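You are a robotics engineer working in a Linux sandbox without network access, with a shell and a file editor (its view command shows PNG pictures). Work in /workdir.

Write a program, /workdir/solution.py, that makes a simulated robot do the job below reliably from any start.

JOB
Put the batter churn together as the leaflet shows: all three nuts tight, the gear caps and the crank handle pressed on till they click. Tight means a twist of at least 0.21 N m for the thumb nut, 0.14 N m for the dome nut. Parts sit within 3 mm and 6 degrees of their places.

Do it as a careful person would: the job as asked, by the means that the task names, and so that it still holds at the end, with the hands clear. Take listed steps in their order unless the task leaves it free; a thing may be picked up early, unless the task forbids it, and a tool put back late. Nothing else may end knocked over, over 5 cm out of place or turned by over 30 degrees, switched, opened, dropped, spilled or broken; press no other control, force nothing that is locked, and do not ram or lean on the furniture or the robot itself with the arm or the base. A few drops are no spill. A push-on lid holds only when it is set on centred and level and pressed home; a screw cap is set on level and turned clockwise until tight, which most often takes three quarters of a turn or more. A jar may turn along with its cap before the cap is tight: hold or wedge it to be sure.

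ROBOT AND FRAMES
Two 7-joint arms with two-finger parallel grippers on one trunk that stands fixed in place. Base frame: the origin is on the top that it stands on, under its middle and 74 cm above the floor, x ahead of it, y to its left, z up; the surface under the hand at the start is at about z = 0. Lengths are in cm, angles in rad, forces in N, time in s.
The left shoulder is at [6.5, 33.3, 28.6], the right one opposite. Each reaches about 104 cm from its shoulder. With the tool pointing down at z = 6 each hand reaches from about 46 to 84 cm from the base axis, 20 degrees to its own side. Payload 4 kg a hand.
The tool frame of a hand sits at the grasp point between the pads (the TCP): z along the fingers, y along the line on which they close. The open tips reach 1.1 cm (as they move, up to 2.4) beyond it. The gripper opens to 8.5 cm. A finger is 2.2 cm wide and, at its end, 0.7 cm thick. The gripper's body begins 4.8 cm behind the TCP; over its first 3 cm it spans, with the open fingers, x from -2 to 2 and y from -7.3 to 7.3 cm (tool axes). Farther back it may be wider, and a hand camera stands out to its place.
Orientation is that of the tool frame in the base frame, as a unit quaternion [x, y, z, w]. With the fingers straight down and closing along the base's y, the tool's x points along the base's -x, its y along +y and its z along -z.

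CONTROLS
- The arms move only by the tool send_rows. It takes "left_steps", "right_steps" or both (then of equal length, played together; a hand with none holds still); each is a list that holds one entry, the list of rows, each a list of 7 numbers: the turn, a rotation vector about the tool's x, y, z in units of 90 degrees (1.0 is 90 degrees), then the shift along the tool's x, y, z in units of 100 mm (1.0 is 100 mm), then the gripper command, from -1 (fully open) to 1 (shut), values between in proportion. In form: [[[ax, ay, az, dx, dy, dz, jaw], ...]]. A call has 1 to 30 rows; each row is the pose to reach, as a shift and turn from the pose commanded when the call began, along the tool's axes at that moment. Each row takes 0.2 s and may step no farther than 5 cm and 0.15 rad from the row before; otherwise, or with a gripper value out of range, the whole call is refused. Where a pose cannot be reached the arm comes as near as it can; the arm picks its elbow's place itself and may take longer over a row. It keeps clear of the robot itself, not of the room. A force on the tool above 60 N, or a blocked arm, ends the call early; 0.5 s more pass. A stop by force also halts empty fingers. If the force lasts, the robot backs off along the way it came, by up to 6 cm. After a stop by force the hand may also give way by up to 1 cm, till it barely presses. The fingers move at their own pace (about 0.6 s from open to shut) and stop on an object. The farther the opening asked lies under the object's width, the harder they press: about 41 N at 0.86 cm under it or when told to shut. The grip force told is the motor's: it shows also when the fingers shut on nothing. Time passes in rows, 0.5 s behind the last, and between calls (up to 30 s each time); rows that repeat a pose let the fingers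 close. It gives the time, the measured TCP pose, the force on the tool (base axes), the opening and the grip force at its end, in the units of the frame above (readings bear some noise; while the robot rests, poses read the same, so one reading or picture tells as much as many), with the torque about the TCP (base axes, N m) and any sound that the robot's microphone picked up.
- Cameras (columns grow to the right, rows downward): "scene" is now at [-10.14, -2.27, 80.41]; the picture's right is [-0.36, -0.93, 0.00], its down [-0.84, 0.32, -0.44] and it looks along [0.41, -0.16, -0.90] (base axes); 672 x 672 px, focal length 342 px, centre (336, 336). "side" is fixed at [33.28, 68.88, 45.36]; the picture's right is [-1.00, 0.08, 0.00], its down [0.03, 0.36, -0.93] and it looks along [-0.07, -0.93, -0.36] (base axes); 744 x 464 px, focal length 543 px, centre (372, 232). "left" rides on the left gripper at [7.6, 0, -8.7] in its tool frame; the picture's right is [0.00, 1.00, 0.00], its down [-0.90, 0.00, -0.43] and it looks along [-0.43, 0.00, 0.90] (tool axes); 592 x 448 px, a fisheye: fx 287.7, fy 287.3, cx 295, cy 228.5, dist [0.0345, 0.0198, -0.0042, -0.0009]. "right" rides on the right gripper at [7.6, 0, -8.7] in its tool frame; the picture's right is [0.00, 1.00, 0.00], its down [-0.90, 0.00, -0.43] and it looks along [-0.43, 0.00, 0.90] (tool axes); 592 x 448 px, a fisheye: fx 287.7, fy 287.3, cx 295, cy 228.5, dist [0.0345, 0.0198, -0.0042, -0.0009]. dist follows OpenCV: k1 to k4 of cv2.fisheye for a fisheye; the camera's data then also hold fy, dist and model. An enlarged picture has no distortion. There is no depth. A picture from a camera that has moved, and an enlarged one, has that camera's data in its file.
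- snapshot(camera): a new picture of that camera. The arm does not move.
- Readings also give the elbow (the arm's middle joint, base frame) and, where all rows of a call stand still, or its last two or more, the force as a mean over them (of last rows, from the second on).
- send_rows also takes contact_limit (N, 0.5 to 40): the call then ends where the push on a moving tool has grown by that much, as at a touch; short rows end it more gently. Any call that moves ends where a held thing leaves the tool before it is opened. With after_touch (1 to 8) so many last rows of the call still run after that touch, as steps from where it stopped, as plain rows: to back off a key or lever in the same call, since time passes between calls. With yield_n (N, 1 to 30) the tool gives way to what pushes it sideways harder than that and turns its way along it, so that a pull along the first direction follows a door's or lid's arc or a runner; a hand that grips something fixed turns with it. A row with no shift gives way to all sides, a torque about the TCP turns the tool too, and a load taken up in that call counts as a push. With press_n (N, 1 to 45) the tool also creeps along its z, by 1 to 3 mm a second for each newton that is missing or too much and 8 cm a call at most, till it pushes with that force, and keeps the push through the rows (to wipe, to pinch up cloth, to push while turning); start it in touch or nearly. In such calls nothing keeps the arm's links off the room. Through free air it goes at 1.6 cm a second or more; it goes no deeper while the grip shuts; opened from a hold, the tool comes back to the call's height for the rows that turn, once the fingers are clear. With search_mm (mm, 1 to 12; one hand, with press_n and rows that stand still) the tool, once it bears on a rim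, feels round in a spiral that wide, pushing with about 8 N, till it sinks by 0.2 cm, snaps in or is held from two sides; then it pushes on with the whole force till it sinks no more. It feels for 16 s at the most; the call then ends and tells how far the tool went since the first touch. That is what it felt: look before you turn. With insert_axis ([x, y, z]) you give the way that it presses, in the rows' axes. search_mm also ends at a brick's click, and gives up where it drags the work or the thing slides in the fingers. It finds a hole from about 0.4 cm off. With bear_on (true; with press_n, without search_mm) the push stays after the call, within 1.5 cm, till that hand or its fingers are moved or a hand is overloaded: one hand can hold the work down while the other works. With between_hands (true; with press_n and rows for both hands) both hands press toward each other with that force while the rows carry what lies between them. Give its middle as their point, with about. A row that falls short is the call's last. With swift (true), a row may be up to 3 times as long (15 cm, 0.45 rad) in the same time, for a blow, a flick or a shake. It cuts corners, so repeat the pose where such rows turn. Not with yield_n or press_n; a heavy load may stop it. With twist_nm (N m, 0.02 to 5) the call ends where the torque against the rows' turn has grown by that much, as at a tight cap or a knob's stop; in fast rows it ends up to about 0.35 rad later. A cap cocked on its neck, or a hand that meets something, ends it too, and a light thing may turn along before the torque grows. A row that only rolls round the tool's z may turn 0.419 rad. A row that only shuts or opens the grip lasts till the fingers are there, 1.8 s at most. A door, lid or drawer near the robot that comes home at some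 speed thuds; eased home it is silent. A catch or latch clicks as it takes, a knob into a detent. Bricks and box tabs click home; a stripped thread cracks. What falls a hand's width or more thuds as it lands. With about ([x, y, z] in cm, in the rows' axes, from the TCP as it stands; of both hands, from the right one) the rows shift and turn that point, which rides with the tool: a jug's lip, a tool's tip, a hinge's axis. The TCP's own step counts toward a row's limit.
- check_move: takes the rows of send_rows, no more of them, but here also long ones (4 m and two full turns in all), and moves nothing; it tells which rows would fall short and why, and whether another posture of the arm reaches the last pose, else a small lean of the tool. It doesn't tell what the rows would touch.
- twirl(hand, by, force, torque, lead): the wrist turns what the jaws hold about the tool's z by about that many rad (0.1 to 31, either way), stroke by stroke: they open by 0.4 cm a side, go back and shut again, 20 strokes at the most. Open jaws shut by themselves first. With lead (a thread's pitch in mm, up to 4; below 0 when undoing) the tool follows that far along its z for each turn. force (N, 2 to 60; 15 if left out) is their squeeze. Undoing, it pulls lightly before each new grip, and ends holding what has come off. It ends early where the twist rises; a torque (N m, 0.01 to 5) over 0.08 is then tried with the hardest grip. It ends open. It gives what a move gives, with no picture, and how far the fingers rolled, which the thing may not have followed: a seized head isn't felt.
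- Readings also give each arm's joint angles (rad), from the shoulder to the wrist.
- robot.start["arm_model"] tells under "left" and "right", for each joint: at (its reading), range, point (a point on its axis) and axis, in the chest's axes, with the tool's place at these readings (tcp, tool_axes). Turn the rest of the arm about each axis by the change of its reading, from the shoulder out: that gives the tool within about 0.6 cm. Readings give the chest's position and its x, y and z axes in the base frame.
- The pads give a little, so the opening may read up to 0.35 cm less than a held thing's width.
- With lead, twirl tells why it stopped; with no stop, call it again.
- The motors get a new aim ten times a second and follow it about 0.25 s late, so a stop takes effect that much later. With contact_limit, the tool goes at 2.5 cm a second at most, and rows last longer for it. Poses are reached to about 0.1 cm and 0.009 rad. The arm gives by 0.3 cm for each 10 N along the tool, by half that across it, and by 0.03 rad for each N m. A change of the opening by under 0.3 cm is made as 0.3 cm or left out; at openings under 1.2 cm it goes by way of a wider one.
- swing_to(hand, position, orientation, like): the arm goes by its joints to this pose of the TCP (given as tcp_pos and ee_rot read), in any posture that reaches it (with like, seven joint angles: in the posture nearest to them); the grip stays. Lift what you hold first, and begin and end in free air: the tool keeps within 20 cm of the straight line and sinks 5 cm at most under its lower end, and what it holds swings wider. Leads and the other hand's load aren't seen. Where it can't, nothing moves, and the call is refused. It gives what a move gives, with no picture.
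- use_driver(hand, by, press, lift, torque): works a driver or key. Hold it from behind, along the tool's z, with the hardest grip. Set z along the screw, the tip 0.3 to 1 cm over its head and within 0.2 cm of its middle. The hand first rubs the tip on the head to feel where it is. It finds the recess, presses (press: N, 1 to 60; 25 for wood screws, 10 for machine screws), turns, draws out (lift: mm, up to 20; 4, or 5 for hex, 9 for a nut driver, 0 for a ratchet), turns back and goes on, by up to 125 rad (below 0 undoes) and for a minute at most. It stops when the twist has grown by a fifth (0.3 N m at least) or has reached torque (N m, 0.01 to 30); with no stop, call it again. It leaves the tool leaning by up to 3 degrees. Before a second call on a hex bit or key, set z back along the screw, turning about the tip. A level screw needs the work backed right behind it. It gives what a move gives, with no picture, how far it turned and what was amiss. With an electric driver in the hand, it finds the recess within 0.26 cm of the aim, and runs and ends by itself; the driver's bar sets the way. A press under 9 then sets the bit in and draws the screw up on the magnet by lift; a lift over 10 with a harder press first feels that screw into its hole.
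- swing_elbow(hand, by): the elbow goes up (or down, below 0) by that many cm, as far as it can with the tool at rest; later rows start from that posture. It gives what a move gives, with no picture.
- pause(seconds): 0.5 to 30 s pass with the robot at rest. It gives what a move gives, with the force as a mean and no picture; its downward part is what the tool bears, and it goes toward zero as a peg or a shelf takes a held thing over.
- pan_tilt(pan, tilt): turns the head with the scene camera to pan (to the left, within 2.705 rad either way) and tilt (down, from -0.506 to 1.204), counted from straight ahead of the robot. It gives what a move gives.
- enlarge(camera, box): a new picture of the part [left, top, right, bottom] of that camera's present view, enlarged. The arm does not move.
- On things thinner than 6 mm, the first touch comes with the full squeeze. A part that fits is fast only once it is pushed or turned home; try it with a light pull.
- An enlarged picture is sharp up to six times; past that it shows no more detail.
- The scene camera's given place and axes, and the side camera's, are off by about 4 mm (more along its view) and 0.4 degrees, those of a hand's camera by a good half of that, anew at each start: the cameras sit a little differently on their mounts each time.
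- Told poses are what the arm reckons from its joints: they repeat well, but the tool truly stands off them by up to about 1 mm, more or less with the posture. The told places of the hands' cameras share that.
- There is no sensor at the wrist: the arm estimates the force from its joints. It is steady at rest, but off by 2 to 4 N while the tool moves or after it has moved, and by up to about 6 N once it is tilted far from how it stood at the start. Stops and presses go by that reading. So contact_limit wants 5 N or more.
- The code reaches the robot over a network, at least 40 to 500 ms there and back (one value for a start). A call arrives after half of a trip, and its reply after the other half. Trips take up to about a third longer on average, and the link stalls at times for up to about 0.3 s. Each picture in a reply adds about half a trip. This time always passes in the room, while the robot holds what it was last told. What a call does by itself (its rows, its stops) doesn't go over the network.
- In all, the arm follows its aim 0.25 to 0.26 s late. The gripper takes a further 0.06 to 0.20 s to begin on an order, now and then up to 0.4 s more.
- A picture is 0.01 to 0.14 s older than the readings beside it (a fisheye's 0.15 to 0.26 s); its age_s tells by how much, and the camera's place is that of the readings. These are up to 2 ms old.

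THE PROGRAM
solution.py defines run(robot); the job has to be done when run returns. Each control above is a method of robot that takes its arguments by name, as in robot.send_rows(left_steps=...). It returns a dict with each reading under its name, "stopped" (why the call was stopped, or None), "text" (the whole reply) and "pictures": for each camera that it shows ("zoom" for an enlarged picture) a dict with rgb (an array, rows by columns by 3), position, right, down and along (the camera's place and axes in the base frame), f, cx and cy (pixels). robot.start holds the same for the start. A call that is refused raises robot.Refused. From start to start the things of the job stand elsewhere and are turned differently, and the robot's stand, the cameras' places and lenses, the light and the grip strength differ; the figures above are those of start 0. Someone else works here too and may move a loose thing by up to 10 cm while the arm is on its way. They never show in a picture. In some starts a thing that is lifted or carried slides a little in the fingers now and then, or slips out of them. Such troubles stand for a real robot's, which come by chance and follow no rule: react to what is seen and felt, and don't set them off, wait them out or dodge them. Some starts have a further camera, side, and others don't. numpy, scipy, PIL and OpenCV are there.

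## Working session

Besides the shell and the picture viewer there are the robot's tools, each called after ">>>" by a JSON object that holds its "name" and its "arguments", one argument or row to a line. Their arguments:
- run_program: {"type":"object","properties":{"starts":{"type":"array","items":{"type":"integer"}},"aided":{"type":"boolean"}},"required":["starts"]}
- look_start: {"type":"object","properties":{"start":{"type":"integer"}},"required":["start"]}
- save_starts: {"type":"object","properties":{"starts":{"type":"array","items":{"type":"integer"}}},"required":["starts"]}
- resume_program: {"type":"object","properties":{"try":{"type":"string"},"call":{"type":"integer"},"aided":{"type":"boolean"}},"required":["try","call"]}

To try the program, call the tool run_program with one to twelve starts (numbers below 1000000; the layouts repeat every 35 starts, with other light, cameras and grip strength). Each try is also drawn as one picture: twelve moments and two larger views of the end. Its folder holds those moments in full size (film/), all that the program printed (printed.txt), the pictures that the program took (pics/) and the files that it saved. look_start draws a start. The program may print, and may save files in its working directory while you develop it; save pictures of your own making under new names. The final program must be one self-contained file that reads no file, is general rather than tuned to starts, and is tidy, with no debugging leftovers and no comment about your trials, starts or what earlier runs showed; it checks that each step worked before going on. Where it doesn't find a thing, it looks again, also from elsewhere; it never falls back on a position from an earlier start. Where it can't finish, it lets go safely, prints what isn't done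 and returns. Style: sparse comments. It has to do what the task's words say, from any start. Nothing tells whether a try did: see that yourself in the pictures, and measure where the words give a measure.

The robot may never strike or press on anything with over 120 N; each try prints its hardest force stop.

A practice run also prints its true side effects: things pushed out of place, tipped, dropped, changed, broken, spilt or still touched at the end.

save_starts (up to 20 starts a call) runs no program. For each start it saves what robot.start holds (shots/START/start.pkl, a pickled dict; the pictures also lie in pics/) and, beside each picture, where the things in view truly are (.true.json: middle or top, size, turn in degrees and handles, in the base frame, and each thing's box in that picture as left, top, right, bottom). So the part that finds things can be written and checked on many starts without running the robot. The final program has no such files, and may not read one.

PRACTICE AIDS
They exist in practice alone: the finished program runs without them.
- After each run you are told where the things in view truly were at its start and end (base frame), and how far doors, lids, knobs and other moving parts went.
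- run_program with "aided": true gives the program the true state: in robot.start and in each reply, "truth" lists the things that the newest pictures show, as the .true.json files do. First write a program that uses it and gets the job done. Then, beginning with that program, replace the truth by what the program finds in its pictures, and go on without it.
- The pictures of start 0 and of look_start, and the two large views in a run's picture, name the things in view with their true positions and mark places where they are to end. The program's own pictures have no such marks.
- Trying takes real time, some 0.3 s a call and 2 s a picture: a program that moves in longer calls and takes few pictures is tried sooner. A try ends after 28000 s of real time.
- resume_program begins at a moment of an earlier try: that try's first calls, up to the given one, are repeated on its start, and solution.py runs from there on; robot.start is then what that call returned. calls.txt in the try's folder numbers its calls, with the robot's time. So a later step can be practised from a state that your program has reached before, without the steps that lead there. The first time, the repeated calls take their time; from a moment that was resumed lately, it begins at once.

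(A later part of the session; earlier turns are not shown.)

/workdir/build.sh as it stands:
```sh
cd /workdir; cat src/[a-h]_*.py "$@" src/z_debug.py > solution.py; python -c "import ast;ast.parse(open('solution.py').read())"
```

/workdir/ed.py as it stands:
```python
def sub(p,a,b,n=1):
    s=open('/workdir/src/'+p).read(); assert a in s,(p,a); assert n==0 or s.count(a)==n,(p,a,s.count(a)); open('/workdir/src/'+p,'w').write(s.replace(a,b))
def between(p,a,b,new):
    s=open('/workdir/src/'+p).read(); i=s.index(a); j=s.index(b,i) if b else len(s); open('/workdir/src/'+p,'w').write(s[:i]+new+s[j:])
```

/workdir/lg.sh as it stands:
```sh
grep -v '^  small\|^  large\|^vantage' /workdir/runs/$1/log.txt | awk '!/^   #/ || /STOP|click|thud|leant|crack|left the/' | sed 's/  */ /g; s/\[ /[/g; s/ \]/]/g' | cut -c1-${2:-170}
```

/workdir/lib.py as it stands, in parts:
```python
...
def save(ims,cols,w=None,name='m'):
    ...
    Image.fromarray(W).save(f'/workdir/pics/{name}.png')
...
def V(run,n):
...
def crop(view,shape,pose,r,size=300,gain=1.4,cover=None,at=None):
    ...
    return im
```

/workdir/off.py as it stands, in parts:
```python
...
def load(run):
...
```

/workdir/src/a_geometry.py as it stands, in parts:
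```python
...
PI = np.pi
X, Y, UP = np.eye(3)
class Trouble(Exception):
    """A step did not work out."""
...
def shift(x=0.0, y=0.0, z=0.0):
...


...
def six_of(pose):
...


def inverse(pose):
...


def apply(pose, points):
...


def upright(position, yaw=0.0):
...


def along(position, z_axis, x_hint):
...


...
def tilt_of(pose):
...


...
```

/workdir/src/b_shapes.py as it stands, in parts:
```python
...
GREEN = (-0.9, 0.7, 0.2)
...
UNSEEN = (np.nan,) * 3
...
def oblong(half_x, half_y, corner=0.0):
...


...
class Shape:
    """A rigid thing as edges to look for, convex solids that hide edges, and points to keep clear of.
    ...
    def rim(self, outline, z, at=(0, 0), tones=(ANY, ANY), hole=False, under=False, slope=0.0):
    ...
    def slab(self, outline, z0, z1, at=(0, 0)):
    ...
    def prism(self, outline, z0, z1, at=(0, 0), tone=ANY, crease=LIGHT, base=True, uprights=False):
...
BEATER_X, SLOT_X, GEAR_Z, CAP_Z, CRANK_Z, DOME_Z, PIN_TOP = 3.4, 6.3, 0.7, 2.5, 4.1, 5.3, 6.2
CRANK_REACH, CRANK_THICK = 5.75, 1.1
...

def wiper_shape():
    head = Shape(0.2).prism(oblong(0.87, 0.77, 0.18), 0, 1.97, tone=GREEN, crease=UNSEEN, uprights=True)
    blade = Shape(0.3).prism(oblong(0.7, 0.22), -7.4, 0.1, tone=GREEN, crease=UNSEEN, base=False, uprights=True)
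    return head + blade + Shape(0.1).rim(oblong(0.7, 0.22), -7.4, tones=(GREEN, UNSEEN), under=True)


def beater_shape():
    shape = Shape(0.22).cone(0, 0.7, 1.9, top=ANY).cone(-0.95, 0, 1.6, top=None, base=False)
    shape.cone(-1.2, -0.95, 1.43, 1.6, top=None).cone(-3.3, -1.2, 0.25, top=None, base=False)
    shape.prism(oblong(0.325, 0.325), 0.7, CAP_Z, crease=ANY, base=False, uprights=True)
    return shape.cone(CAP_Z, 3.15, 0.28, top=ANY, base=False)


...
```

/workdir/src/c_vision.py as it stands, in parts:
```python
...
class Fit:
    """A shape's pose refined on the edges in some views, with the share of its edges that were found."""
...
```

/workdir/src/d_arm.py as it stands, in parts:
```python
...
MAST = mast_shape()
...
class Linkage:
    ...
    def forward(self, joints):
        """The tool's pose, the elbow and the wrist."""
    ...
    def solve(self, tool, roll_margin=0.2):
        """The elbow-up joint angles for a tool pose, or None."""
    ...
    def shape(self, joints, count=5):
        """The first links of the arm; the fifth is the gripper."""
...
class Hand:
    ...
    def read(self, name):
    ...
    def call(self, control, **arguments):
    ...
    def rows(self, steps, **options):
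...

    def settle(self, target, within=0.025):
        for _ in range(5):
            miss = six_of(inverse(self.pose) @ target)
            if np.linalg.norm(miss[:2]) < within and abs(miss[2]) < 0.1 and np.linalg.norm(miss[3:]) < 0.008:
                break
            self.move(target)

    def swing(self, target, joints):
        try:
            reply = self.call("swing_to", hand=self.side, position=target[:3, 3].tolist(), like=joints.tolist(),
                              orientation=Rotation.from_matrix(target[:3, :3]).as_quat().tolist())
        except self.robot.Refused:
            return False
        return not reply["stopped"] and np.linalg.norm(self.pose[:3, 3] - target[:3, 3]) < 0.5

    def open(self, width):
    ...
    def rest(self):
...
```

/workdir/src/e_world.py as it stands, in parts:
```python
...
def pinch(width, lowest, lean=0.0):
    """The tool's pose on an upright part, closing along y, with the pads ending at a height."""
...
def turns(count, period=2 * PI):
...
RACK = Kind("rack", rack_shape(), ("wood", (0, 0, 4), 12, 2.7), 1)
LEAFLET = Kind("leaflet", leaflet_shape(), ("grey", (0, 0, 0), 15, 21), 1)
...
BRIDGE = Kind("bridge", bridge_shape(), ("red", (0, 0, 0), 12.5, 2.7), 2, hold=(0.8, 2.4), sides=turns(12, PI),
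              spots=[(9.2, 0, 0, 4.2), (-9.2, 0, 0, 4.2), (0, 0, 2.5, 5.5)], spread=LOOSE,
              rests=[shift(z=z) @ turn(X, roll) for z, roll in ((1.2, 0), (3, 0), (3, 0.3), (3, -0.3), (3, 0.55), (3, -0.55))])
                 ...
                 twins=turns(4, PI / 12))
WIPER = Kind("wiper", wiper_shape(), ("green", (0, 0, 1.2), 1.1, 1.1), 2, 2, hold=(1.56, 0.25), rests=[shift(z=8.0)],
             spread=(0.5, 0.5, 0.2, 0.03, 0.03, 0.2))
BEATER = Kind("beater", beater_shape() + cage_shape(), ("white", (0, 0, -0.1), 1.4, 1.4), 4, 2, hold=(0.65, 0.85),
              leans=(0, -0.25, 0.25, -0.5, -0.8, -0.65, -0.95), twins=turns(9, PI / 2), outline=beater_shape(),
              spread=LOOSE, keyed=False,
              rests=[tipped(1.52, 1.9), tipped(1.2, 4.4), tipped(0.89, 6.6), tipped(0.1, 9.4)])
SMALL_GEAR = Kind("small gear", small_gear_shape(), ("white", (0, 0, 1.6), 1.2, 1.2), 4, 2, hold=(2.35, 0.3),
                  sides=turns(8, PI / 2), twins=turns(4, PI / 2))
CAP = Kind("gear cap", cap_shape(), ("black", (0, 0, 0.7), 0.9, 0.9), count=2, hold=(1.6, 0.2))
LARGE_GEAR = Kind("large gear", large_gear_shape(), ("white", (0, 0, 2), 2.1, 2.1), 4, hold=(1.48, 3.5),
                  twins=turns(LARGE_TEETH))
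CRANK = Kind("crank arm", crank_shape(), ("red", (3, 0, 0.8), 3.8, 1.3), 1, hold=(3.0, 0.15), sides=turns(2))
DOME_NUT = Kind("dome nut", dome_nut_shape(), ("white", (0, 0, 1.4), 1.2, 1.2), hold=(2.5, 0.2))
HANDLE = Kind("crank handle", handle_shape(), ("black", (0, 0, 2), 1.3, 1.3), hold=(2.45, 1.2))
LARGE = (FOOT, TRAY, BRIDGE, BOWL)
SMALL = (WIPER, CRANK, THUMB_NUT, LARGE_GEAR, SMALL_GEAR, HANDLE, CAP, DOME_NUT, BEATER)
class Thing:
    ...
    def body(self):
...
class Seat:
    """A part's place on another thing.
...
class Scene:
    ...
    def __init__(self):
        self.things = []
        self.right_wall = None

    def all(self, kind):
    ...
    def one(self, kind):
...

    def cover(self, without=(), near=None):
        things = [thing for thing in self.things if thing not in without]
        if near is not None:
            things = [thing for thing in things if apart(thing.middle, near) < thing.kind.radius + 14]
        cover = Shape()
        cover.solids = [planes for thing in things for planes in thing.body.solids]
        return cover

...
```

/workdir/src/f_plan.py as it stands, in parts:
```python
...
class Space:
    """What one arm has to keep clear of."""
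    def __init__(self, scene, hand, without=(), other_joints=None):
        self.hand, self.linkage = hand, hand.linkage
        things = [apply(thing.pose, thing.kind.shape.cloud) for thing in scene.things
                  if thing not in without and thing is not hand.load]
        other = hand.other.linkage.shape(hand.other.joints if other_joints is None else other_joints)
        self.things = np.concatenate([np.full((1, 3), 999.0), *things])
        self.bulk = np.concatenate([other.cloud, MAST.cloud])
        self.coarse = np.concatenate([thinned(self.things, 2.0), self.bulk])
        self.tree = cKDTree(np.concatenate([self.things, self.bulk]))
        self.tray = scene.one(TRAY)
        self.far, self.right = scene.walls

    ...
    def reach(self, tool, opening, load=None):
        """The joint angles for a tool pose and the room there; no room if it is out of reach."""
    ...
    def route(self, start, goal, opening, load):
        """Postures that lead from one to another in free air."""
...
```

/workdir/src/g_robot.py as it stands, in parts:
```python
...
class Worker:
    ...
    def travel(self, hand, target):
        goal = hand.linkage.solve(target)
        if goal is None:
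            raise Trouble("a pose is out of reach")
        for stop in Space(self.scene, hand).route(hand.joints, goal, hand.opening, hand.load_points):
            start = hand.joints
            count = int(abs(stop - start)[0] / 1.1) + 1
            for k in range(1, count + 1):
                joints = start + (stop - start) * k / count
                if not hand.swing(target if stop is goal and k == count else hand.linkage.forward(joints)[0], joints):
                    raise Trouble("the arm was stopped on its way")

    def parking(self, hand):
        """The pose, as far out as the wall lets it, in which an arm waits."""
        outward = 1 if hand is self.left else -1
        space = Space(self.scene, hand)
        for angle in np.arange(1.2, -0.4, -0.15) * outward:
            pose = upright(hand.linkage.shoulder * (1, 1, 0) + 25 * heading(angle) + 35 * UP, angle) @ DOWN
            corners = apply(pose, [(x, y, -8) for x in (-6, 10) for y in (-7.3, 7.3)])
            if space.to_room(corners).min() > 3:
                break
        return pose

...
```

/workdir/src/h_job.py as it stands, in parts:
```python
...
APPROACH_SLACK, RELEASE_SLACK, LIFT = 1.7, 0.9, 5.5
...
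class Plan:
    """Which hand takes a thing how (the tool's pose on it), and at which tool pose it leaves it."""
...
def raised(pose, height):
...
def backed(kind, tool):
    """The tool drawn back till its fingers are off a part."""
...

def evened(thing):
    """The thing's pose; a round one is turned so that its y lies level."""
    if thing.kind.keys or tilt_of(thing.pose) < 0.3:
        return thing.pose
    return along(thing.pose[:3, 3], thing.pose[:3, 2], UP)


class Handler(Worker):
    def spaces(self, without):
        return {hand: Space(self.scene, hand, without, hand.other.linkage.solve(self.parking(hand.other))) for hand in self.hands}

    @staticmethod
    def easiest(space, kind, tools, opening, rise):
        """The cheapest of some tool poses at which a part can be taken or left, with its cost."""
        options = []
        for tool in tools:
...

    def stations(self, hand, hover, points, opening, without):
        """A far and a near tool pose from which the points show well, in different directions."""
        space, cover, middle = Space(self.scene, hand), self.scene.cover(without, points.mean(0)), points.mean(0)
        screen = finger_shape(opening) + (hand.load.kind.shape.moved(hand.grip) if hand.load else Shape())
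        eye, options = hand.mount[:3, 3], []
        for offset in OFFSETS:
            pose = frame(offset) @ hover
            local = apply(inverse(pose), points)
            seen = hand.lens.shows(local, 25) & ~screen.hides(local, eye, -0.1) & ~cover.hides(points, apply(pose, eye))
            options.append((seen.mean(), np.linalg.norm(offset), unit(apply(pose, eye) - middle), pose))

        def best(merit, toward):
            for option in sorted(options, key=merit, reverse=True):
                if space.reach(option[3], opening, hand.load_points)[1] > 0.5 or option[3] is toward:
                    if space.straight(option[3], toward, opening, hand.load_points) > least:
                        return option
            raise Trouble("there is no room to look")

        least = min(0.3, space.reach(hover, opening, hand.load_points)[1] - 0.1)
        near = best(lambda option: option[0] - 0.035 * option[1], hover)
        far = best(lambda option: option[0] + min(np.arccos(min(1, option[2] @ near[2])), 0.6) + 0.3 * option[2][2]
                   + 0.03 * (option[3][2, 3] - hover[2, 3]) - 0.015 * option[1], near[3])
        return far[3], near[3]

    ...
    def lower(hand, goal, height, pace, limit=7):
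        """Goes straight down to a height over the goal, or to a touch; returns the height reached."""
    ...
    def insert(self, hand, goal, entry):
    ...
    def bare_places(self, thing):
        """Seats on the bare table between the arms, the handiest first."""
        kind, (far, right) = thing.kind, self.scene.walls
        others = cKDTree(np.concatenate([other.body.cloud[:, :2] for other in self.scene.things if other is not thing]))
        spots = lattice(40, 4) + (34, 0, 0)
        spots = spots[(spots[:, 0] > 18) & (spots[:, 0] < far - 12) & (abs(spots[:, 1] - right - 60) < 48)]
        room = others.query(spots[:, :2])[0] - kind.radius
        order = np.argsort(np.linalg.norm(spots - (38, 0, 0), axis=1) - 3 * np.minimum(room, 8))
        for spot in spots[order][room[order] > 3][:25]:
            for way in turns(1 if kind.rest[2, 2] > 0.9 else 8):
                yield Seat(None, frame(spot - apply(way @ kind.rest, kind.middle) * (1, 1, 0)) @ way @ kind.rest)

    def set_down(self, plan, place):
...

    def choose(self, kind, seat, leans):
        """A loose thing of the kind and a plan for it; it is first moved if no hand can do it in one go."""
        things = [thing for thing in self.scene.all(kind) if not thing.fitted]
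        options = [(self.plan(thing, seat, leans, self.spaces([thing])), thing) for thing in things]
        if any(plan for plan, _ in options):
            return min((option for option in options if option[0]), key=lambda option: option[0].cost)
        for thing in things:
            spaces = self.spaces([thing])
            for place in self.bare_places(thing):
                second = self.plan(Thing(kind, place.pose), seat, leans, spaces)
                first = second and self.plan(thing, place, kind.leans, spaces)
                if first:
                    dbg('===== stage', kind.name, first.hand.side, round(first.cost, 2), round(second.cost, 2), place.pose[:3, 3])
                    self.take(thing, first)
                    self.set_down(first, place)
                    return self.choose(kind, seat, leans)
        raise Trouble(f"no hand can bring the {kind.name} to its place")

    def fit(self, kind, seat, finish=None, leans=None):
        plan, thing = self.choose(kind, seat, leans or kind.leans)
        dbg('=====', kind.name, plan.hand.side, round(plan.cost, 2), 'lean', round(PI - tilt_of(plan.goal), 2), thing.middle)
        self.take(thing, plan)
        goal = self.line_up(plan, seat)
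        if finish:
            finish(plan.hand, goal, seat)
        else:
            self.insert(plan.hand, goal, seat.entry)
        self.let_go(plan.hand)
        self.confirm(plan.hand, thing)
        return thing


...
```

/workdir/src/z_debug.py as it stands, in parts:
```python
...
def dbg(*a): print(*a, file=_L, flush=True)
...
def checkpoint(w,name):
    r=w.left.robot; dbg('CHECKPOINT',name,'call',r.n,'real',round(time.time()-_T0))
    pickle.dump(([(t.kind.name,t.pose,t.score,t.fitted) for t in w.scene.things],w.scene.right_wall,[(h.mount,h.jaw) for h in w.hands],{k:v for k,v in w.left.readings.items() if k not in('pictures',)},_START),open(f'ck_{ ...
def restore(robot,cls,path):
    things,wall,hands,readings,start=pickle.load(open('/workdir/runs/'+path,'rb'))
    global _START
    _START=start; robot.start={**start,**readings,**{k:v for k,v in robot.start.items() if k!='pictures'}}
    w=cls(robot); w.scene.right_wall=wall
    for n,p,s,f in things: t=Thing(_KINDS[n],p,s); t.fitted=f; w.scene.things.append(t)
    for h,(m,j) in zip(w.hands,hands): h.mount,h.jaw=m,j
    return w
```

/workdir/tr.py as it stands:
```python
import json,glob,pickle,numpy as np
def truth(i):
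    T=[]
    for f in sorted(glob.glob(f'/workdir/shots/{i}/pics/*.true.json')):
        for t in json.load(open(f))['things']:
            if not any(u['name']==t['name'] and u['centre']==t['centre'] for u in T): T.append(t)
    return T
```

View /workdir/pics/m.png

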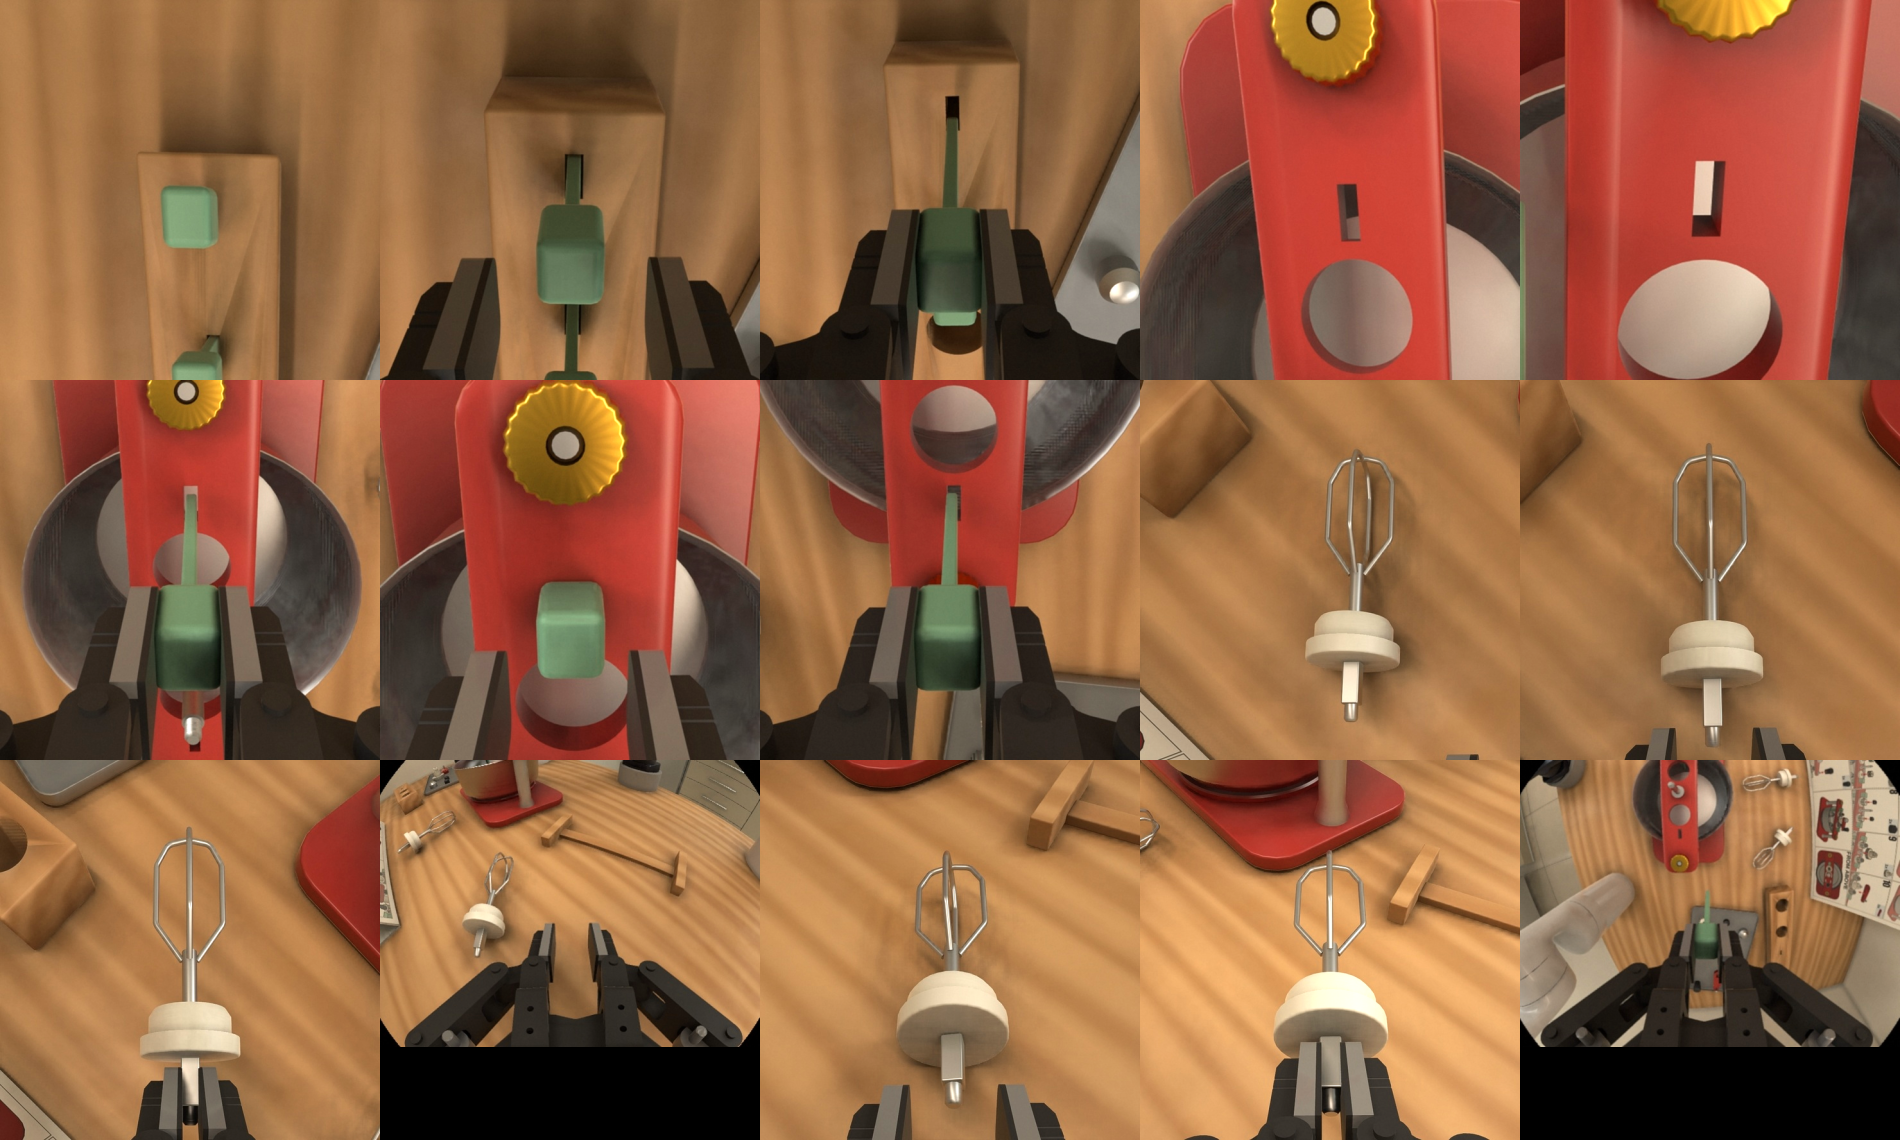

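```bash
cd /workdir && cat > t1.py <<'E'
exec(open('lib.py').read())
run='014_start0'
def mk(hx,hy,c,z0,z1,bx,by,bz):
    head = Shape(0.2).prism(oblong(hx,hy,c), z0, z1, tone=GREEN, crease=UNSEEN, uprights=True)
    blade = Shape(0.3).prism(oblong(bx, by), bz, 0.1, tone=GREEN, crease=UNSEEN, base=False, uprights=True)
    return head + blade + Shape(0.1).rim(oblong(bx,by), bz, tones=(GREEN, UNSEEN), under=True)
vs={n:V(run,n) for n in (14,15,16,20,21,22,23,24,28,29)}
g=inverse(pinch(1.56,0.25))
cases=[([14,15],upright((44.69,-59.58,8.0),np.radians(-88))),([22,23],upright((44.54,-54.1,8.0),np.radians(-88))),([21],upright((27.5,-10.22,11.4),np.radians(82))),([29],upright((25.78,-22.66,11.4),np.radians(82)))]+[([n],vs[n].tool@g) for n in (16,20,24,28)]
def ev(p,show=False):
    s=mk(*p); out=[]; ims=[]
    for ns,pose in cases:
        f=Fit(s,[vs[n] for n in ns],pose,(0.3,0.3,0.3,0.03,0.03,0.05),0.25)
        out.append((f.score,(inverse(pose)@f.pose)[2,3])); 
        if show: ims.append(crop(vs[ns[-1]],s,f.pose,5,450,1.3))
    if show: save(ims,4)
    return np.array(out)
for p in [(0.87,0.77,0.18,0,1.97,0.7,0.22,-7.4),(0.9,0.8,0.25,0.05,1.93,0.7,0.22,-7.4),(0.9,0.8,0.2,0.05,1.9,0.7,0.2,-7.4),(0.88,0.8,0.2,0.05,1.92,0.7,0.2,-7.4),(0.86,0.79,0.2,0.05,1.92,0.7,0.2,-7.4),(0.86,0.79,0.2,0.1,1.9,0.7,0.2,-7.4),(0.86,0.79,0.2,0.05,1.92,0.7,0.18,-7.4),(0.86,0.79,0.2,0.05,1.92,0.65,0.2,-7.4)]:
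    o=ev(p); print(p,o[:,0],o[:,1],o[:,0].mean().round(3))
ev((0.86,0.79,0.2,0.05,1.92,0.7,0.2,-7.4),True)
E
python t1.py
```

```text
(0.87, 0.77, 0.18, 0, 1.97, 0.7, 0.22, -7.4) [0.52 0.43 0.32 0.53 0.62 0.68 0.66 0.63] [-0.1  -0.14 -0.03  0.   -0.32 -0.22 -0.32 -0.18] 0.549
(0.9, 0.8, 0.25, 0.05, 1.93, 0.7, 0.22, -7.4) [0.48 0.4  0.42 0.6  0.65 0.69 0.69 0.67] [-0.21 -0.16  0.1   0.06 -0.29 -0.17 -0.29 -0.15] 0.575
(0.9, 0.8, 0.2, 0.05, 1.9, 0.7, 0.2, -7.4) [0.34 0.38 0.41 0.67 0.72 0.74 0.79 0.55] [-0.15 -0.14  0.1   0.14 -0.11 -0.08 -0.21 -0.04] 0.576
(0.88, 0.8, 0.2, 0.05, 1.92, 0.7, 0.2, -7.4) [0.39 0.4  0.42 0.68 0.72 0.72 0.77 0.54] [-0.12 -0.09  0.14  0.2  -0.05 -0.02 -0.14  0.02] 0.582
(0.86, 0.79, 0.2, 0.05, 1.92, 0.7, 0.2, -7.4) [0.45 0.44 0.41 0.67 0.73 0.73 0.77 0.54] [-0.13 -0.06  0.31  0.3  -0.14  0.09 -0.02  0.11] 0.594
(0.86, 0.79, 0.2, 0.1, 1.9, 0.7, 0.2, -7.4) [0.45 0.44 0.4  0.65 0.74 0.72 0.76 0.61] [-0.15 -0.06  0.33  0.32 -0.07  0.21  0.08  0.23] 0.596
(0.86, 0.79, 0.2, 0.05, 1.92, 0.7, 0.18, -7.4) [0.43 0.46 0.41 0.6  0.69 0.64 0.76 0.49] [-0.13 -0.07  0.31  0.34 -0.1   0.11  0.04  0.15] 0.561
(0.86, 0.79, 0.2, 0.05, 1.92, 0.65, 0.2, -7.4) [0.46 0.43 0.41 0.67 0.73 0.74 0.79 0.54] [-0.12 -0.07  0.31  0.31 -0.14  0.08 -0.02  0.12] 0.598
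```

View /workdir/pics/m.png

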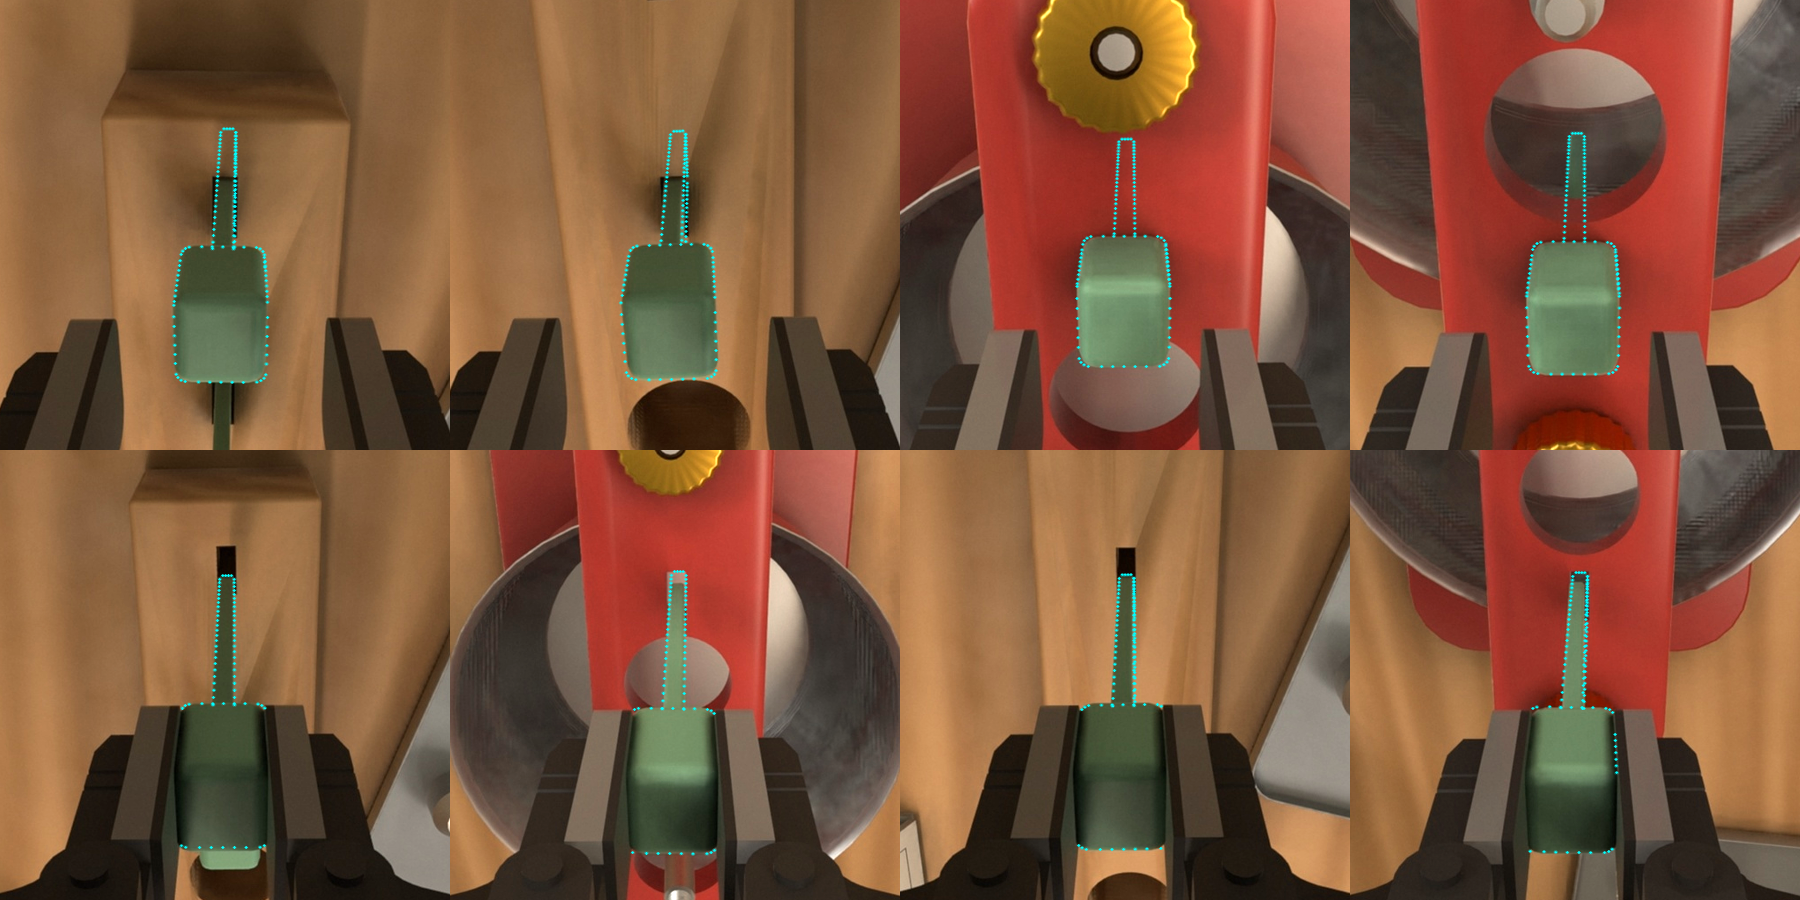

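```bash
cd /workdir && cat > t1.py <<'E'
exec(open('lib.py').read())
run='014_start0'
vs={n:V(run,n) for n in (16,20,24,28,19,27)}
g=inverse(pinch(1.56,0.25)); ims=[]
for n in (16,20,24,28):
    p=vs[n].tool@g
    ims.append(crop(vs[n],WIPER.shape,p,1.6,450,1.5,at=apply(p,(0.7,0,-7.0))))
save(ims,4)
E
python t1.py; ls runs/014_start0/pics | head -5; grep -n "#13[5-9]\|#14[0-3]" runs/014_start0/log.txt | sed 's/  */ /g' | cut -c1-150
```

```text
272_zoom.json
272_zoom.png
278_zoom.json
278_zoom.png
281_zoom.json
126: #136 t946 r send_ 1r j1.00 [25.87, -22.58, 21.82] F [-1.0, -0.4, -0.4] w 1.6 40.7 
127: #137 t947 r send_ 1r j1.00 [25.72, -22.67, 21.82] F [-0.4, -0.2, -0.2] w 1.6 41.0 
128: #138 t948 r send_ 1r j1.00 [25.85, -22.57, 21.71] F [-0.5, 0.1, -0.2] w 1.6 40.5 
129: #139 t949 r send_ 1r j1.00 [25.8, -22.71, 21.8] F [-0.3, 0.1, -0.3] w 1.6 40.7 
130: #140 t950 r send_ 1r j1.00 [25.87, -22.56, 21.79] F [0.1, 0.2, 0.1] w 1.6 40.6 
132: #141 t953 r send_ 9r j1.00 {'contact_limit': 7} [25.81, -22.54, 21.07] F [-0.5, 0.6, 0.1] w 1.6 40.3 
133: #142 t957 r send_ 19r j1.00 {'contact_limit': 7} [25.81, -22.56, 14.45] F [-0.5, 0.0, 0.3] w 1.6 40.8 
134: #143 t960 r send_ 10r j1.00 {'contact_limit': 7} [25.79, -22.59, 14.08] F [-0.9, 0.4, 0.7] w 1.6 41.1 STOP stopped in row 8 (right hand): the for
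```

View /workdir/pics/m.png

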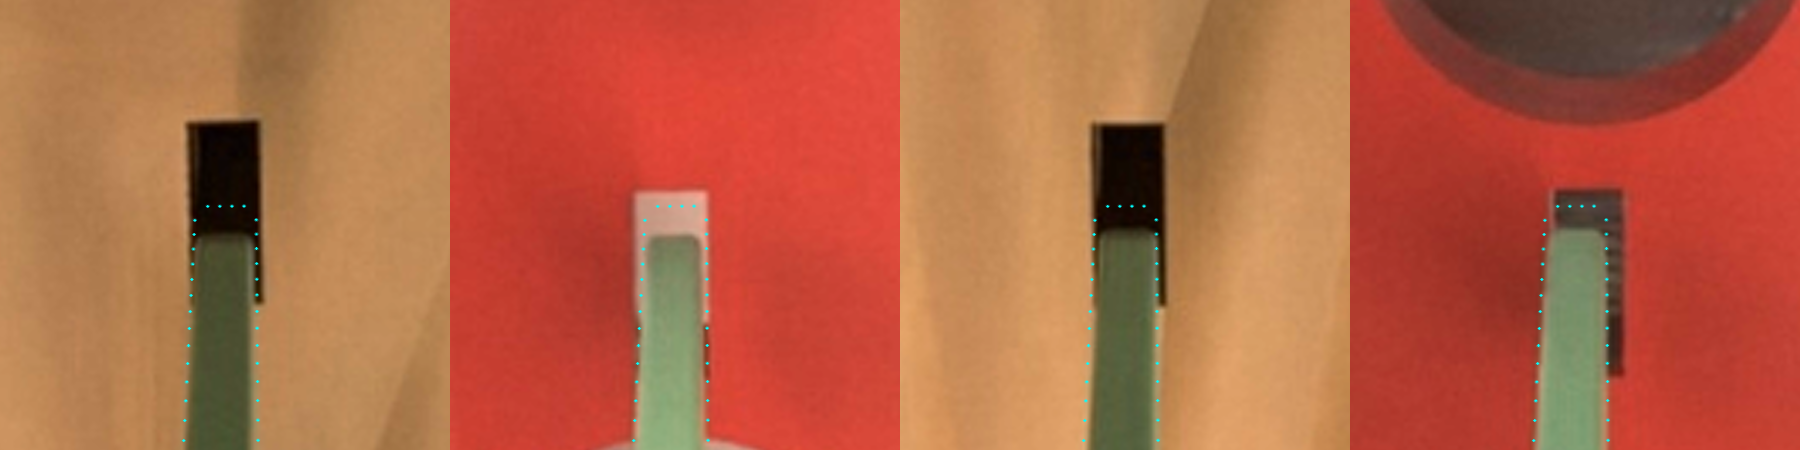

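```bash
cd /workdir && python - <<'E'
from ed import *
between('b_shapes.py','def wiper_shape','def beater_shape','''def wiper_shape():
    head = Shape(0.2).prism(oblong(0.87, 0.79, 0.2), 0.05, 1.92, tone=GREEN, crease=UNSEEN, uprights=True)
    blade = Shape(0.3).prism(oblong(0.6, 0.2), -6.9, 0.1, tone=GREEN, crease=UNSEEN, base=False, uprights=True)
    return head + blade + Shape(0.05).slab(oblong(0.5, 0.15), -7.4, -7.3).rim(oblong(0.5, 0.15), -7.4, tones=(GREEN, UNSEEN), under=True)


''')
sub('e_world.py','hold=(1.56, 0.25)','hold=(1.6, 0.25)')
between('d_arm.py','    def settle','    def swing','''    def settle(self, target, within=0.03):
        """Comes to a pose finely, always from the same side, so that the joints stick alike."""
        for _ in range(4):
            aside = six_of(inverse(self.pose) @ shift(0.12, 0.12, 0.2) @ target)
            self.rows([aside, aside, six_of(inverse(self.pose) @ target)])
            miss = target[:3, 3] - self.pose[:3, 3]
            dbg('   #settle', miss * 10, six_of(inverse(self.pose) @ target)[3:] * 1000)
            if np.linalg.norm(miss[:2]) < within:
                break

''')
between('g_robot.py','        for stop in Space','    def parking','''        for stop in Space(self.scene, hand).route(hand.joints, goal, hand.opening, hand.load_points):
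            start, done = hand.joints, 0.0
            stride = 1 / (int(abs(stop - start)[:6].max() / 1.1) + 1)
            while done < 0.999:
                joints = start + (stop - start) * (done + stride)
                if hand.swing(target if stop is goal and done + stride > 0.999 else hand.linkage.forward(joints)[0], joints):
                    done += stride
                elif stride < 0.05:
                    raise Trouble("the arm finds no way")
                else:
                    stride /= 2

''')
sub('d_arm.py','''        return not reply["stopped"] and np.linalg.norm(self.pose[:3, 3] - target[:3, 3]) < 0.5''','''        if reply["stopped"] or np.linalg.norm(self.pose[:3, 3] - target[:3, 3]) > 1:
            raise Trouble("the arm was stopped on its way")
        return True''')
between('h_job.py','class Handler','    def stations','''class Planner:
    """Finds out how a thing can be taken and left, with the other arm parked."""

    def __init__(self, worker, thing):
        self.kind, self.known = thing.kind, {}
        self.spaces = [Space(worker.scene, hand, [thing], hand.other.linkage.solve(worker.parking(hand.other)))
                       for hand in worker.hands]

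    def easiest(self, space, poses, grasp, slack, rise):
        """The cost of the best tool pose for a grasp on the thing in one of some poses, and that tool pose."""
        key = space.hand.side, poses[0].tobytes(), grasp.tobytes(), slack
        if key in self.known:
            return self.known[key]
        options, opening, best = [], self.kind.width + slack, (np.inf, None)
        for pose, twin in itertools.product(poses, self.kind.symmetries):
            tool = pose @ twin @ grasp
            joints = space.linkage.solve(tool, 0.35) if tool[2, 2] < -0.25 else None
            if joints is not None:
                lean = PI - tilt_of(tool)
                options.append((1.2 * lean + 0.6 * lean ** 2 + 3 * tool[2, 1] ** 2 + 0.12 * joints[6] ** 2 + 0.1 * joints[4] ** 2,
                                tool, joints))
        for cost, tool, joints in sorted(options, key=lambda option: option[0]):
            if cost >= best[0]:
                break
            gap = space.gap(joints, opening, tool)
            for pose in (backed(self.kind, tool), raised(tool, rise)):
                if gap > 0.2:
                    gap = min(gap, space.reach(pose, opening)[1])
            cost += 3 * max(0, 1.0 - gap) ** 2
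            if gap > 0.2 and cost < best[0]:
                best = cost, tool
        self.known[key] = best
        return best

    def plan(self, pose, seat, leans):
        kind, best = self.kind, None
        for lean, space, side in itertools.product(leans, self.spaces, kind.sides):
            if best and best.cost < 1.2 * abs(lean) * (1 + min(pose[2, 2], seat.pose[2, 2])):
                continue
            grasp = side @ pinch(kind.width, kind.lowest, lean)
            take, tool = self.easiest(space, [evened(kind, pose)], grasp, APPROACH_SLACK, LIFT)
            if tool is not None:
                leave, goal = self.easiest(space, [seat.pose @ way for way in seat.ways], grasp, RELEASE_SLACK, seat.entry + 3)
                cost = take + leave + 0.5 * (lean < 0)
                if goal is not None and (not best or cost < best.cost):
                    best = Plan(cost, space.hand, inverse(pose) @ tool, inverse(seat.pose) @ goal)
        return best


class Handler(Worker):
''')
between('h_job.py','def evened','class Planner','''def evened(kind, pose):
    """The pose; that of a round thing is turned so that its y lies level."""
    return pose if kind.keys or tilt_of(pose) < 0.3 else along(pose[:3, 3], pose[:3, 2], UP)


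''')
between('h_job.py','    def choose','    def fit(self','''    def choose(self, kind, seat, leans):
        """A loose thing of the kind and a plan for it; it is first moved if no hand can do it in one go."""
        planners = {thing: Planner(self, thing) for thing in self.scene.all(kind) if not thing.fitted}
        options = [(planner.plan(thing.pose, seat, leans), thing) for thing, planner in planners.items()]
        if any(plan for plan, _ in options):
            return min((option for option in options if option[0]), key=lambda option: option[0].cost)
        options = []
        for thing, planner in planners.items():
            for place in self.bare_places(thing):
                second = planner.plan(place.pose, seat, leans)
                first = second and planner.plan(thing.pose, place, kind.leans + (-1.5,) * (kind.rest[2, 2] < 0.5))
                if first:
                    options.append((first.cost + second.cost, thing, first, place))
                    if len(options) % 6 == 0:
                        break
        if not options:
            raise Trouble(f"no hand can bring the {kind.name} to its place")
        cost, thing, first, place = min(options, key=lambda option: option[0])
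        dbg('===== stage', kind.name, first.hand.side, round(first.cost, 2), round(cost, 2), place.pose[:3, 3])
        self.take(thing, first)
        self.set_down(first, place)
        return self.choose(kind, seat, leans)

''')
sub('h_job.py',"np.concatenate([other.body.cloud[:, :2] for other in self.scene.things if other is not thing]))","self.scene.points([thing])[:, :2])")
sub('f_plan.py',"""        things = [apply(thing.pose, thing.kind.shape.cloud) for thing in scene.things
                  if thing not in without and thing is not hand.load]
""","")
sub('f_plan.py',"np.concatenate([np.full((1, 3), 999.0), *things])","scene.points([*without, hand.load])")
sub('e_world.py',"""    def cover(self""","""    def points(self, without):
        return np.concatenate([self.clutter] + [apply(thing.pose, thing.kind.shape.cloud)
                                                for thing in self.things if thing not in without])

    def cover(self""")
sub('e_world.py',"        self.right_wall = None\n","        self.clutter = MAST.cloud[:1]\n        self.right_wall = None\n")
sub('e_world.py',"leans=(0, -0.25, 0.25, -0.5, -0.8, -0.65, -0.95)","leans=(0, -0.25, 0.25, -0.5, -0.65, -0.8, -0.95)")
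sub('z_debug.py',"if k not in('pictures',)},_START)","if k not in('pictures',)},_START,w.scene.clutter)")
sub('z_debug.py',"things,wall,hands,readings,start=pickle","things,wall,hands,readings,start,*rest=pickle")
sub('z_debug.py',"w.scene.right_wall=wall\n","w.scene.right_wall=wall\n    if rest: w.scene.clutter=rest[0]\n")
E
cat > src/x_job.py <<'E'
def screw(w,torque):
    def f(hand, goal, seat):
        r=w.lower(hand, goal, 0.3, 0.08,6)
        dbg('touch', r, hand.joints)
        for k in range(5):
            rep=hand.call('twirl', hand=hand.side, by=31.0, force=15, torque=torque, lead=1.5)
            dbg('h', hand.pose[2,3]-goal[2,3], hand.joints, {k:v for k,v in rep.items() if not k.startswith(('left','right','chest','head','text','pictures','truth'))})
            if rep['stopped']: break
    return f
def press(w):
    def f(hand, goal, seat):
        r=w.insert(hand, goal, seat.entry)
        for force in (12,20,30):
            hand.heard=''
            rep=hand.rows([np.zeros(6)]*10,press_n=force,insert_axis=(-hand.pose[2,:3]).tolist())
            dbg('pressed',force,hand.pose[2,3]-goal[2,3],'click' in hand.heard)
            if 'click' in hand.heard: break
    return f
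def run(robot):
    w=restore(robot,Handler,'014_start0/ck_wiper-1.pkl')
    w.scene.clutter=apply(upright((18.4,11.5,0),np.radians(-150)),Shape(0.5).slab(oblong(12,4),0,2).cloud)
    bridge=w.scene.one(BRIDGE); beaters=[]
    for s in (1,-1):
        beaters.append(w.fit(BEATER,Seat(bridge,shift(s*BEATER_X),8.85,[(0,0,0,3.2)])))
        checkpoint(w,f'beater{s}')
    for s,b in enumerate(beaters):
        w.fit(SMALL_GEAR,Seat(b,shift(z=GEAR_Z),2.45,[(0,0,1.2,2.8)]))
        checkpoint(w,f'gear{s}')
    for s,b in enumerate(beaters):
        w.fit(CAP,Seat(b,shift(z=CAP_Z),0.65,[(0,0,0.3,1.8)]),press(w))
        checkpoint(w,f'cap{s}')
    gear=w.fit(LARGE_GEAR,Seat(bridge,shift(z=GEAR_Z),5.5,[(0,0,4.5,2.5),(0,0,0,2.5)]))
    checkpoint(w,'large')
    crank=w.fit(CRANK,Seat(gear,shift(z=CRANK_Z-GEAR_Z),2.1,[(0,0,0.5,3.2)],ways=turns(4)))
    checkpoint(w,'crank')
    w.fit(DOME_NUT,Seat(bridge,shift(z=DOME_Z),0.9,[(0,0,0.4,1.8)]),screw(w,0.2),(0,))
    checkpoint(w,'dome')
    w.fit(HANDLE,Seat(crank,shift(CRANK_REACH,0,CRANK_THICK),1.4,[(0,0,0.7,2.0)]),press(w))
    checkpoint(w,'handle')
E
sh build.sh src/x_job.py; sed -n '376p' runs/014_start0/calls.txt
```

```text
376 964.4 s enlarge
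```

>>> {"name": "resume_program", "arguments": {
  "try": "014_start0",
  "call": 376
}}

```text
start 0: the program ran to its end; ended at 1046 s after 42 calls; force stops 0; side effects: none; picture: runs/015_start0/film.png
truly, at the start (base frame, cm): churn foot middle [26.6, -16.4, 6.3], turned 82.0 degrees; steel mixing bowl middle [46.1, 12.8, 3.8], turned -68.0 degrees; churn bridge middle [18.4, 11.5, 4.1], turned -150.0 degrees; wire beater middle [44.0, -14.0, 1.8], turned 98.0 degrees; bowl wiper middle [44.5, -54.1, 5.3], turned -88.0 degrees; small gear middle [26.2, -43.6, 1.3], turned -105.0 degrees; wire beater middle [43.2, -28.0, 1.8], turned 133.0 degrees; bowl wiper middle [44.7, -59.6, 5.3], turned -88.0 degrees; small gear middle [24.7, -49.0, 1.3], turned -105.0 degrees; large gear middle [31.3, -56.8, 2.7], turned -105.0 degrees; crank arm middle [26.8, -64.9, 1.7], turned -105.0 degrees; gear cap middle [31.3, -44.9, 1.1], turned -105.0 degrees; thumb nut middle [23.3, -54.4, 1.0], turned -105.0 degrees; gear cap middle [30.0, -49.8, 1.1], turned -105.0 degrees; thumb nut middle [21.8, -60.0, 1.0], turned -105.0 degrees; crank handle middle [20.4, -65.5, 2.2], turned -105.0 degrees
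truly, at the end (base frame, cm): churn foot middle [26.6, -16.4, 6.3], turned 82.0 degrees; steel mixing bowl middle [26.6, -16.3, 5.2], turned -113.0 degrees; churn bridge middle [26.7, -16.4, 13.9], turned -98.0 degrees; wire beater middle [44.0, -14.0, 1.8], turned 98.0 degrees; bowl wiper middle [25.8, -22.6, 8.9], turned 82.0 degrees; small gear middle [26.2, -43.6, 1.3], turned -105.0 degrees; wire beater middle [27.2, -13.0, 8.5], turned -7.0 degrees; bowl wiper middle [27.5, -10.2, 8.9], turned 82.0 degrees; small gear middle [24.7, -49.0, 1.3], turned -105.0 degrees; large gear middle [31.3, -56.8, 2.7], turned -105.0 degrees; crank arm middle [26.8, -64.9, 1.7], turned -105.0 degrees; gear cap middle [31.3, -44.9, 1.1], turned -105.0 degrees; thumb nut middle [28.1, -5.7, 12.0], turned 49.0 degrees; gear cap middle [30.0, -49.8, 1.1], turned -105.0 degrees; thumb nut middle [25.1, -27.1, 12.0], turned -62.0 degrees; crank handle middle [20.4, -65.5, 2.2], turned -105.0 degrees
TypeError: can't multiply sequence by non-int of type 'numpy.bool'
```

```bash
cd /workdir && sed -i 's/the force on the tool changed.*//' runs/015_start0/log.txt; sh lg.sh 015_start0 150
```

```text
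===== beater left 5.91 lean 0.95 [43.47 -27.94 1.44]
far beater 2 0.67 354 [-0.3 0.2 -0.16 -0. 0. 0.01]
near 3 0.61 704 [45.27 -26.06 1.75] tilt 1.535 sd [0.22 0.06 0.08]
grip 0.68 [-0.02 0.03 -0.05 0. 0. 0.]
held 4 0.67 311 [0.18 -0.07 -0.04 -0.07 -0.01 -0.07] free 0.67 [0.35 -0.1 -0.4 -0.07 -0.04 -0.07]
track 5 0.64 210 [0.93 0.92 -0.03 0.01 -0. 0.15]
seat 6 0.65 184 [-1.91 -0.89 -1.14 0. -0. 0.] sd [0.18 0.05 0.15]
held 8 0.57 314 [0.21 -0.35 -0.06 0.15 0.07 0.17] free 0.6 [0.76 -0.07 -1.18 0.27 0.03 0.19]
lined [-0.13 0.87 0.22 -0. 0.01 0.01]
 #38 t1041 l send_ 10r j1.00 {'contact_limit': 7} [27.3, -11.82, 14.58] F [-1.7, -2.2, 1.3] w 0.68 40.4 STOP stopped in row 10 (left hand): 
inserted 0.108 [-1.39 0.75 0.09 -0.07 0.01 -0.05]
confirm 9 0.67 70 [-0.22 0.07 -0.66 -0.02 -0.07 0.07] [27.1 -13.17 11.32]
CHECKPOINT beater1 call 42 real 389
 beaters.append(w.fit(BEATER,Seat(bridge,shift(s*BEATER_X),8.85,[(0,0,0,3.2)])))
 File "solution.py", line 1567, in fit
 plan, thing = self.choose(kind, seat, leans or kind.leans)
 File "solution.py", line 1553, in choose
 first = second and planner.plan(thing.pose, place, kind.leans + (-1.5,) * (kind.rest[2, 2] < 0.5))
 ~~~~~~~~^~~~~~~~~~~~~~~~~~~~~~~~~
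TypeError: can't multiply sequence by non-int of type 'numpy.bool'

real 389 cpu 6 calls 42 pics 8
```

```bash
cd /workdir && grep '#settle' runs/015_start0/log.txt; python - <<'E'
from ed import *
sub('h_job.py',"kind.leans + (-1.5,) * (kind.rest[2, 2] < 0.5))","kind.leans + (-1.5,))")
sub('x_job.py',"014_start0/ck_wiper-1.pkl","015_start0/ck_beater1.pkl")
sub('x_job.py',"beaters=[]\n    for s in (1,-1):","beaters=[t for t in w.scene.all(BEATER) if t.fitted]\n    for s in (-1,):")
E
cat >> lib.py <<'E'
class _R:
    Refused=Exception
def offline(path):
    things,wall,hands,readings,start,*rest=pickle.load(open('/workdir/runs/'+path,'rb'))
    r=_R(); r.start={**start,**readings}; w=globals().get('Assembler',Handler)(r); w.scene.right_wall=wall
    K={k.name:k for k in LARGE+SMALL+(RACK,LEAFLET)}
    if rest: w.scene.clutter=rest[0]
    for n,p,s,f in things: t=Thing(K[n],p,s); t.fitted=f; w.scene.things.append(t)
    for h,(m,j) in zip(w.hands,hands): h.mount,h.jaw=m,j
    return w
E
cat > t1.py <<'E'
exec(open('lib.py').read())
import time
dbg=print
w=offline('015_start0/ck_beater1.pkl')
def take(thing,plan): w.cur=thing
def sd(plan,place): w.cur.pose=place.pose
w.take=take; w.set_down=sd
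t=time.time(); p,th=w.choose(BEATER,Seat(w.scene.one(BRIDGE),shift(-BEATER_X),8.85,[(0,0,0,3.2)]),BEATER.leans); print(p.cost,p.hand.side,PI-tilt_of(p.goal),time.time()-t)
E
python t1.py; sh build.sh src/x_job.py
```

```text
   #settle [-0.23  0.81  0.22] [ 1.14  5.47 -1.54]
   #settle [ 0.27 -0.69 -0.08] [ 2.38 -7.32  3.06]
   #settle [-0.63  0.51  0.22] [-2.53 -3.05 -1.12]
   #settle [ 0.87 -0.29  0.12] [0.39 5.15 0.94]
   #settle [ 0.87 -0.03  0.72] [ 1.76 -1.33  1.34]
   #settle [-1.13 -0.53  0.02] [-8.74  6.98 -4.69]
   #settle [ 0.97 -0.33 -0.18] [ 0.48 -1.42 -1.17]
   #settle [-0.83  0.37  0.02] [ 0.48 -1.42 -1.17]
===== stage beater left 1.09 5.65 [40.02  9.98  1.9 ]
4.5556299244774605 right 0.7999999999999998 2.863081216812134
```

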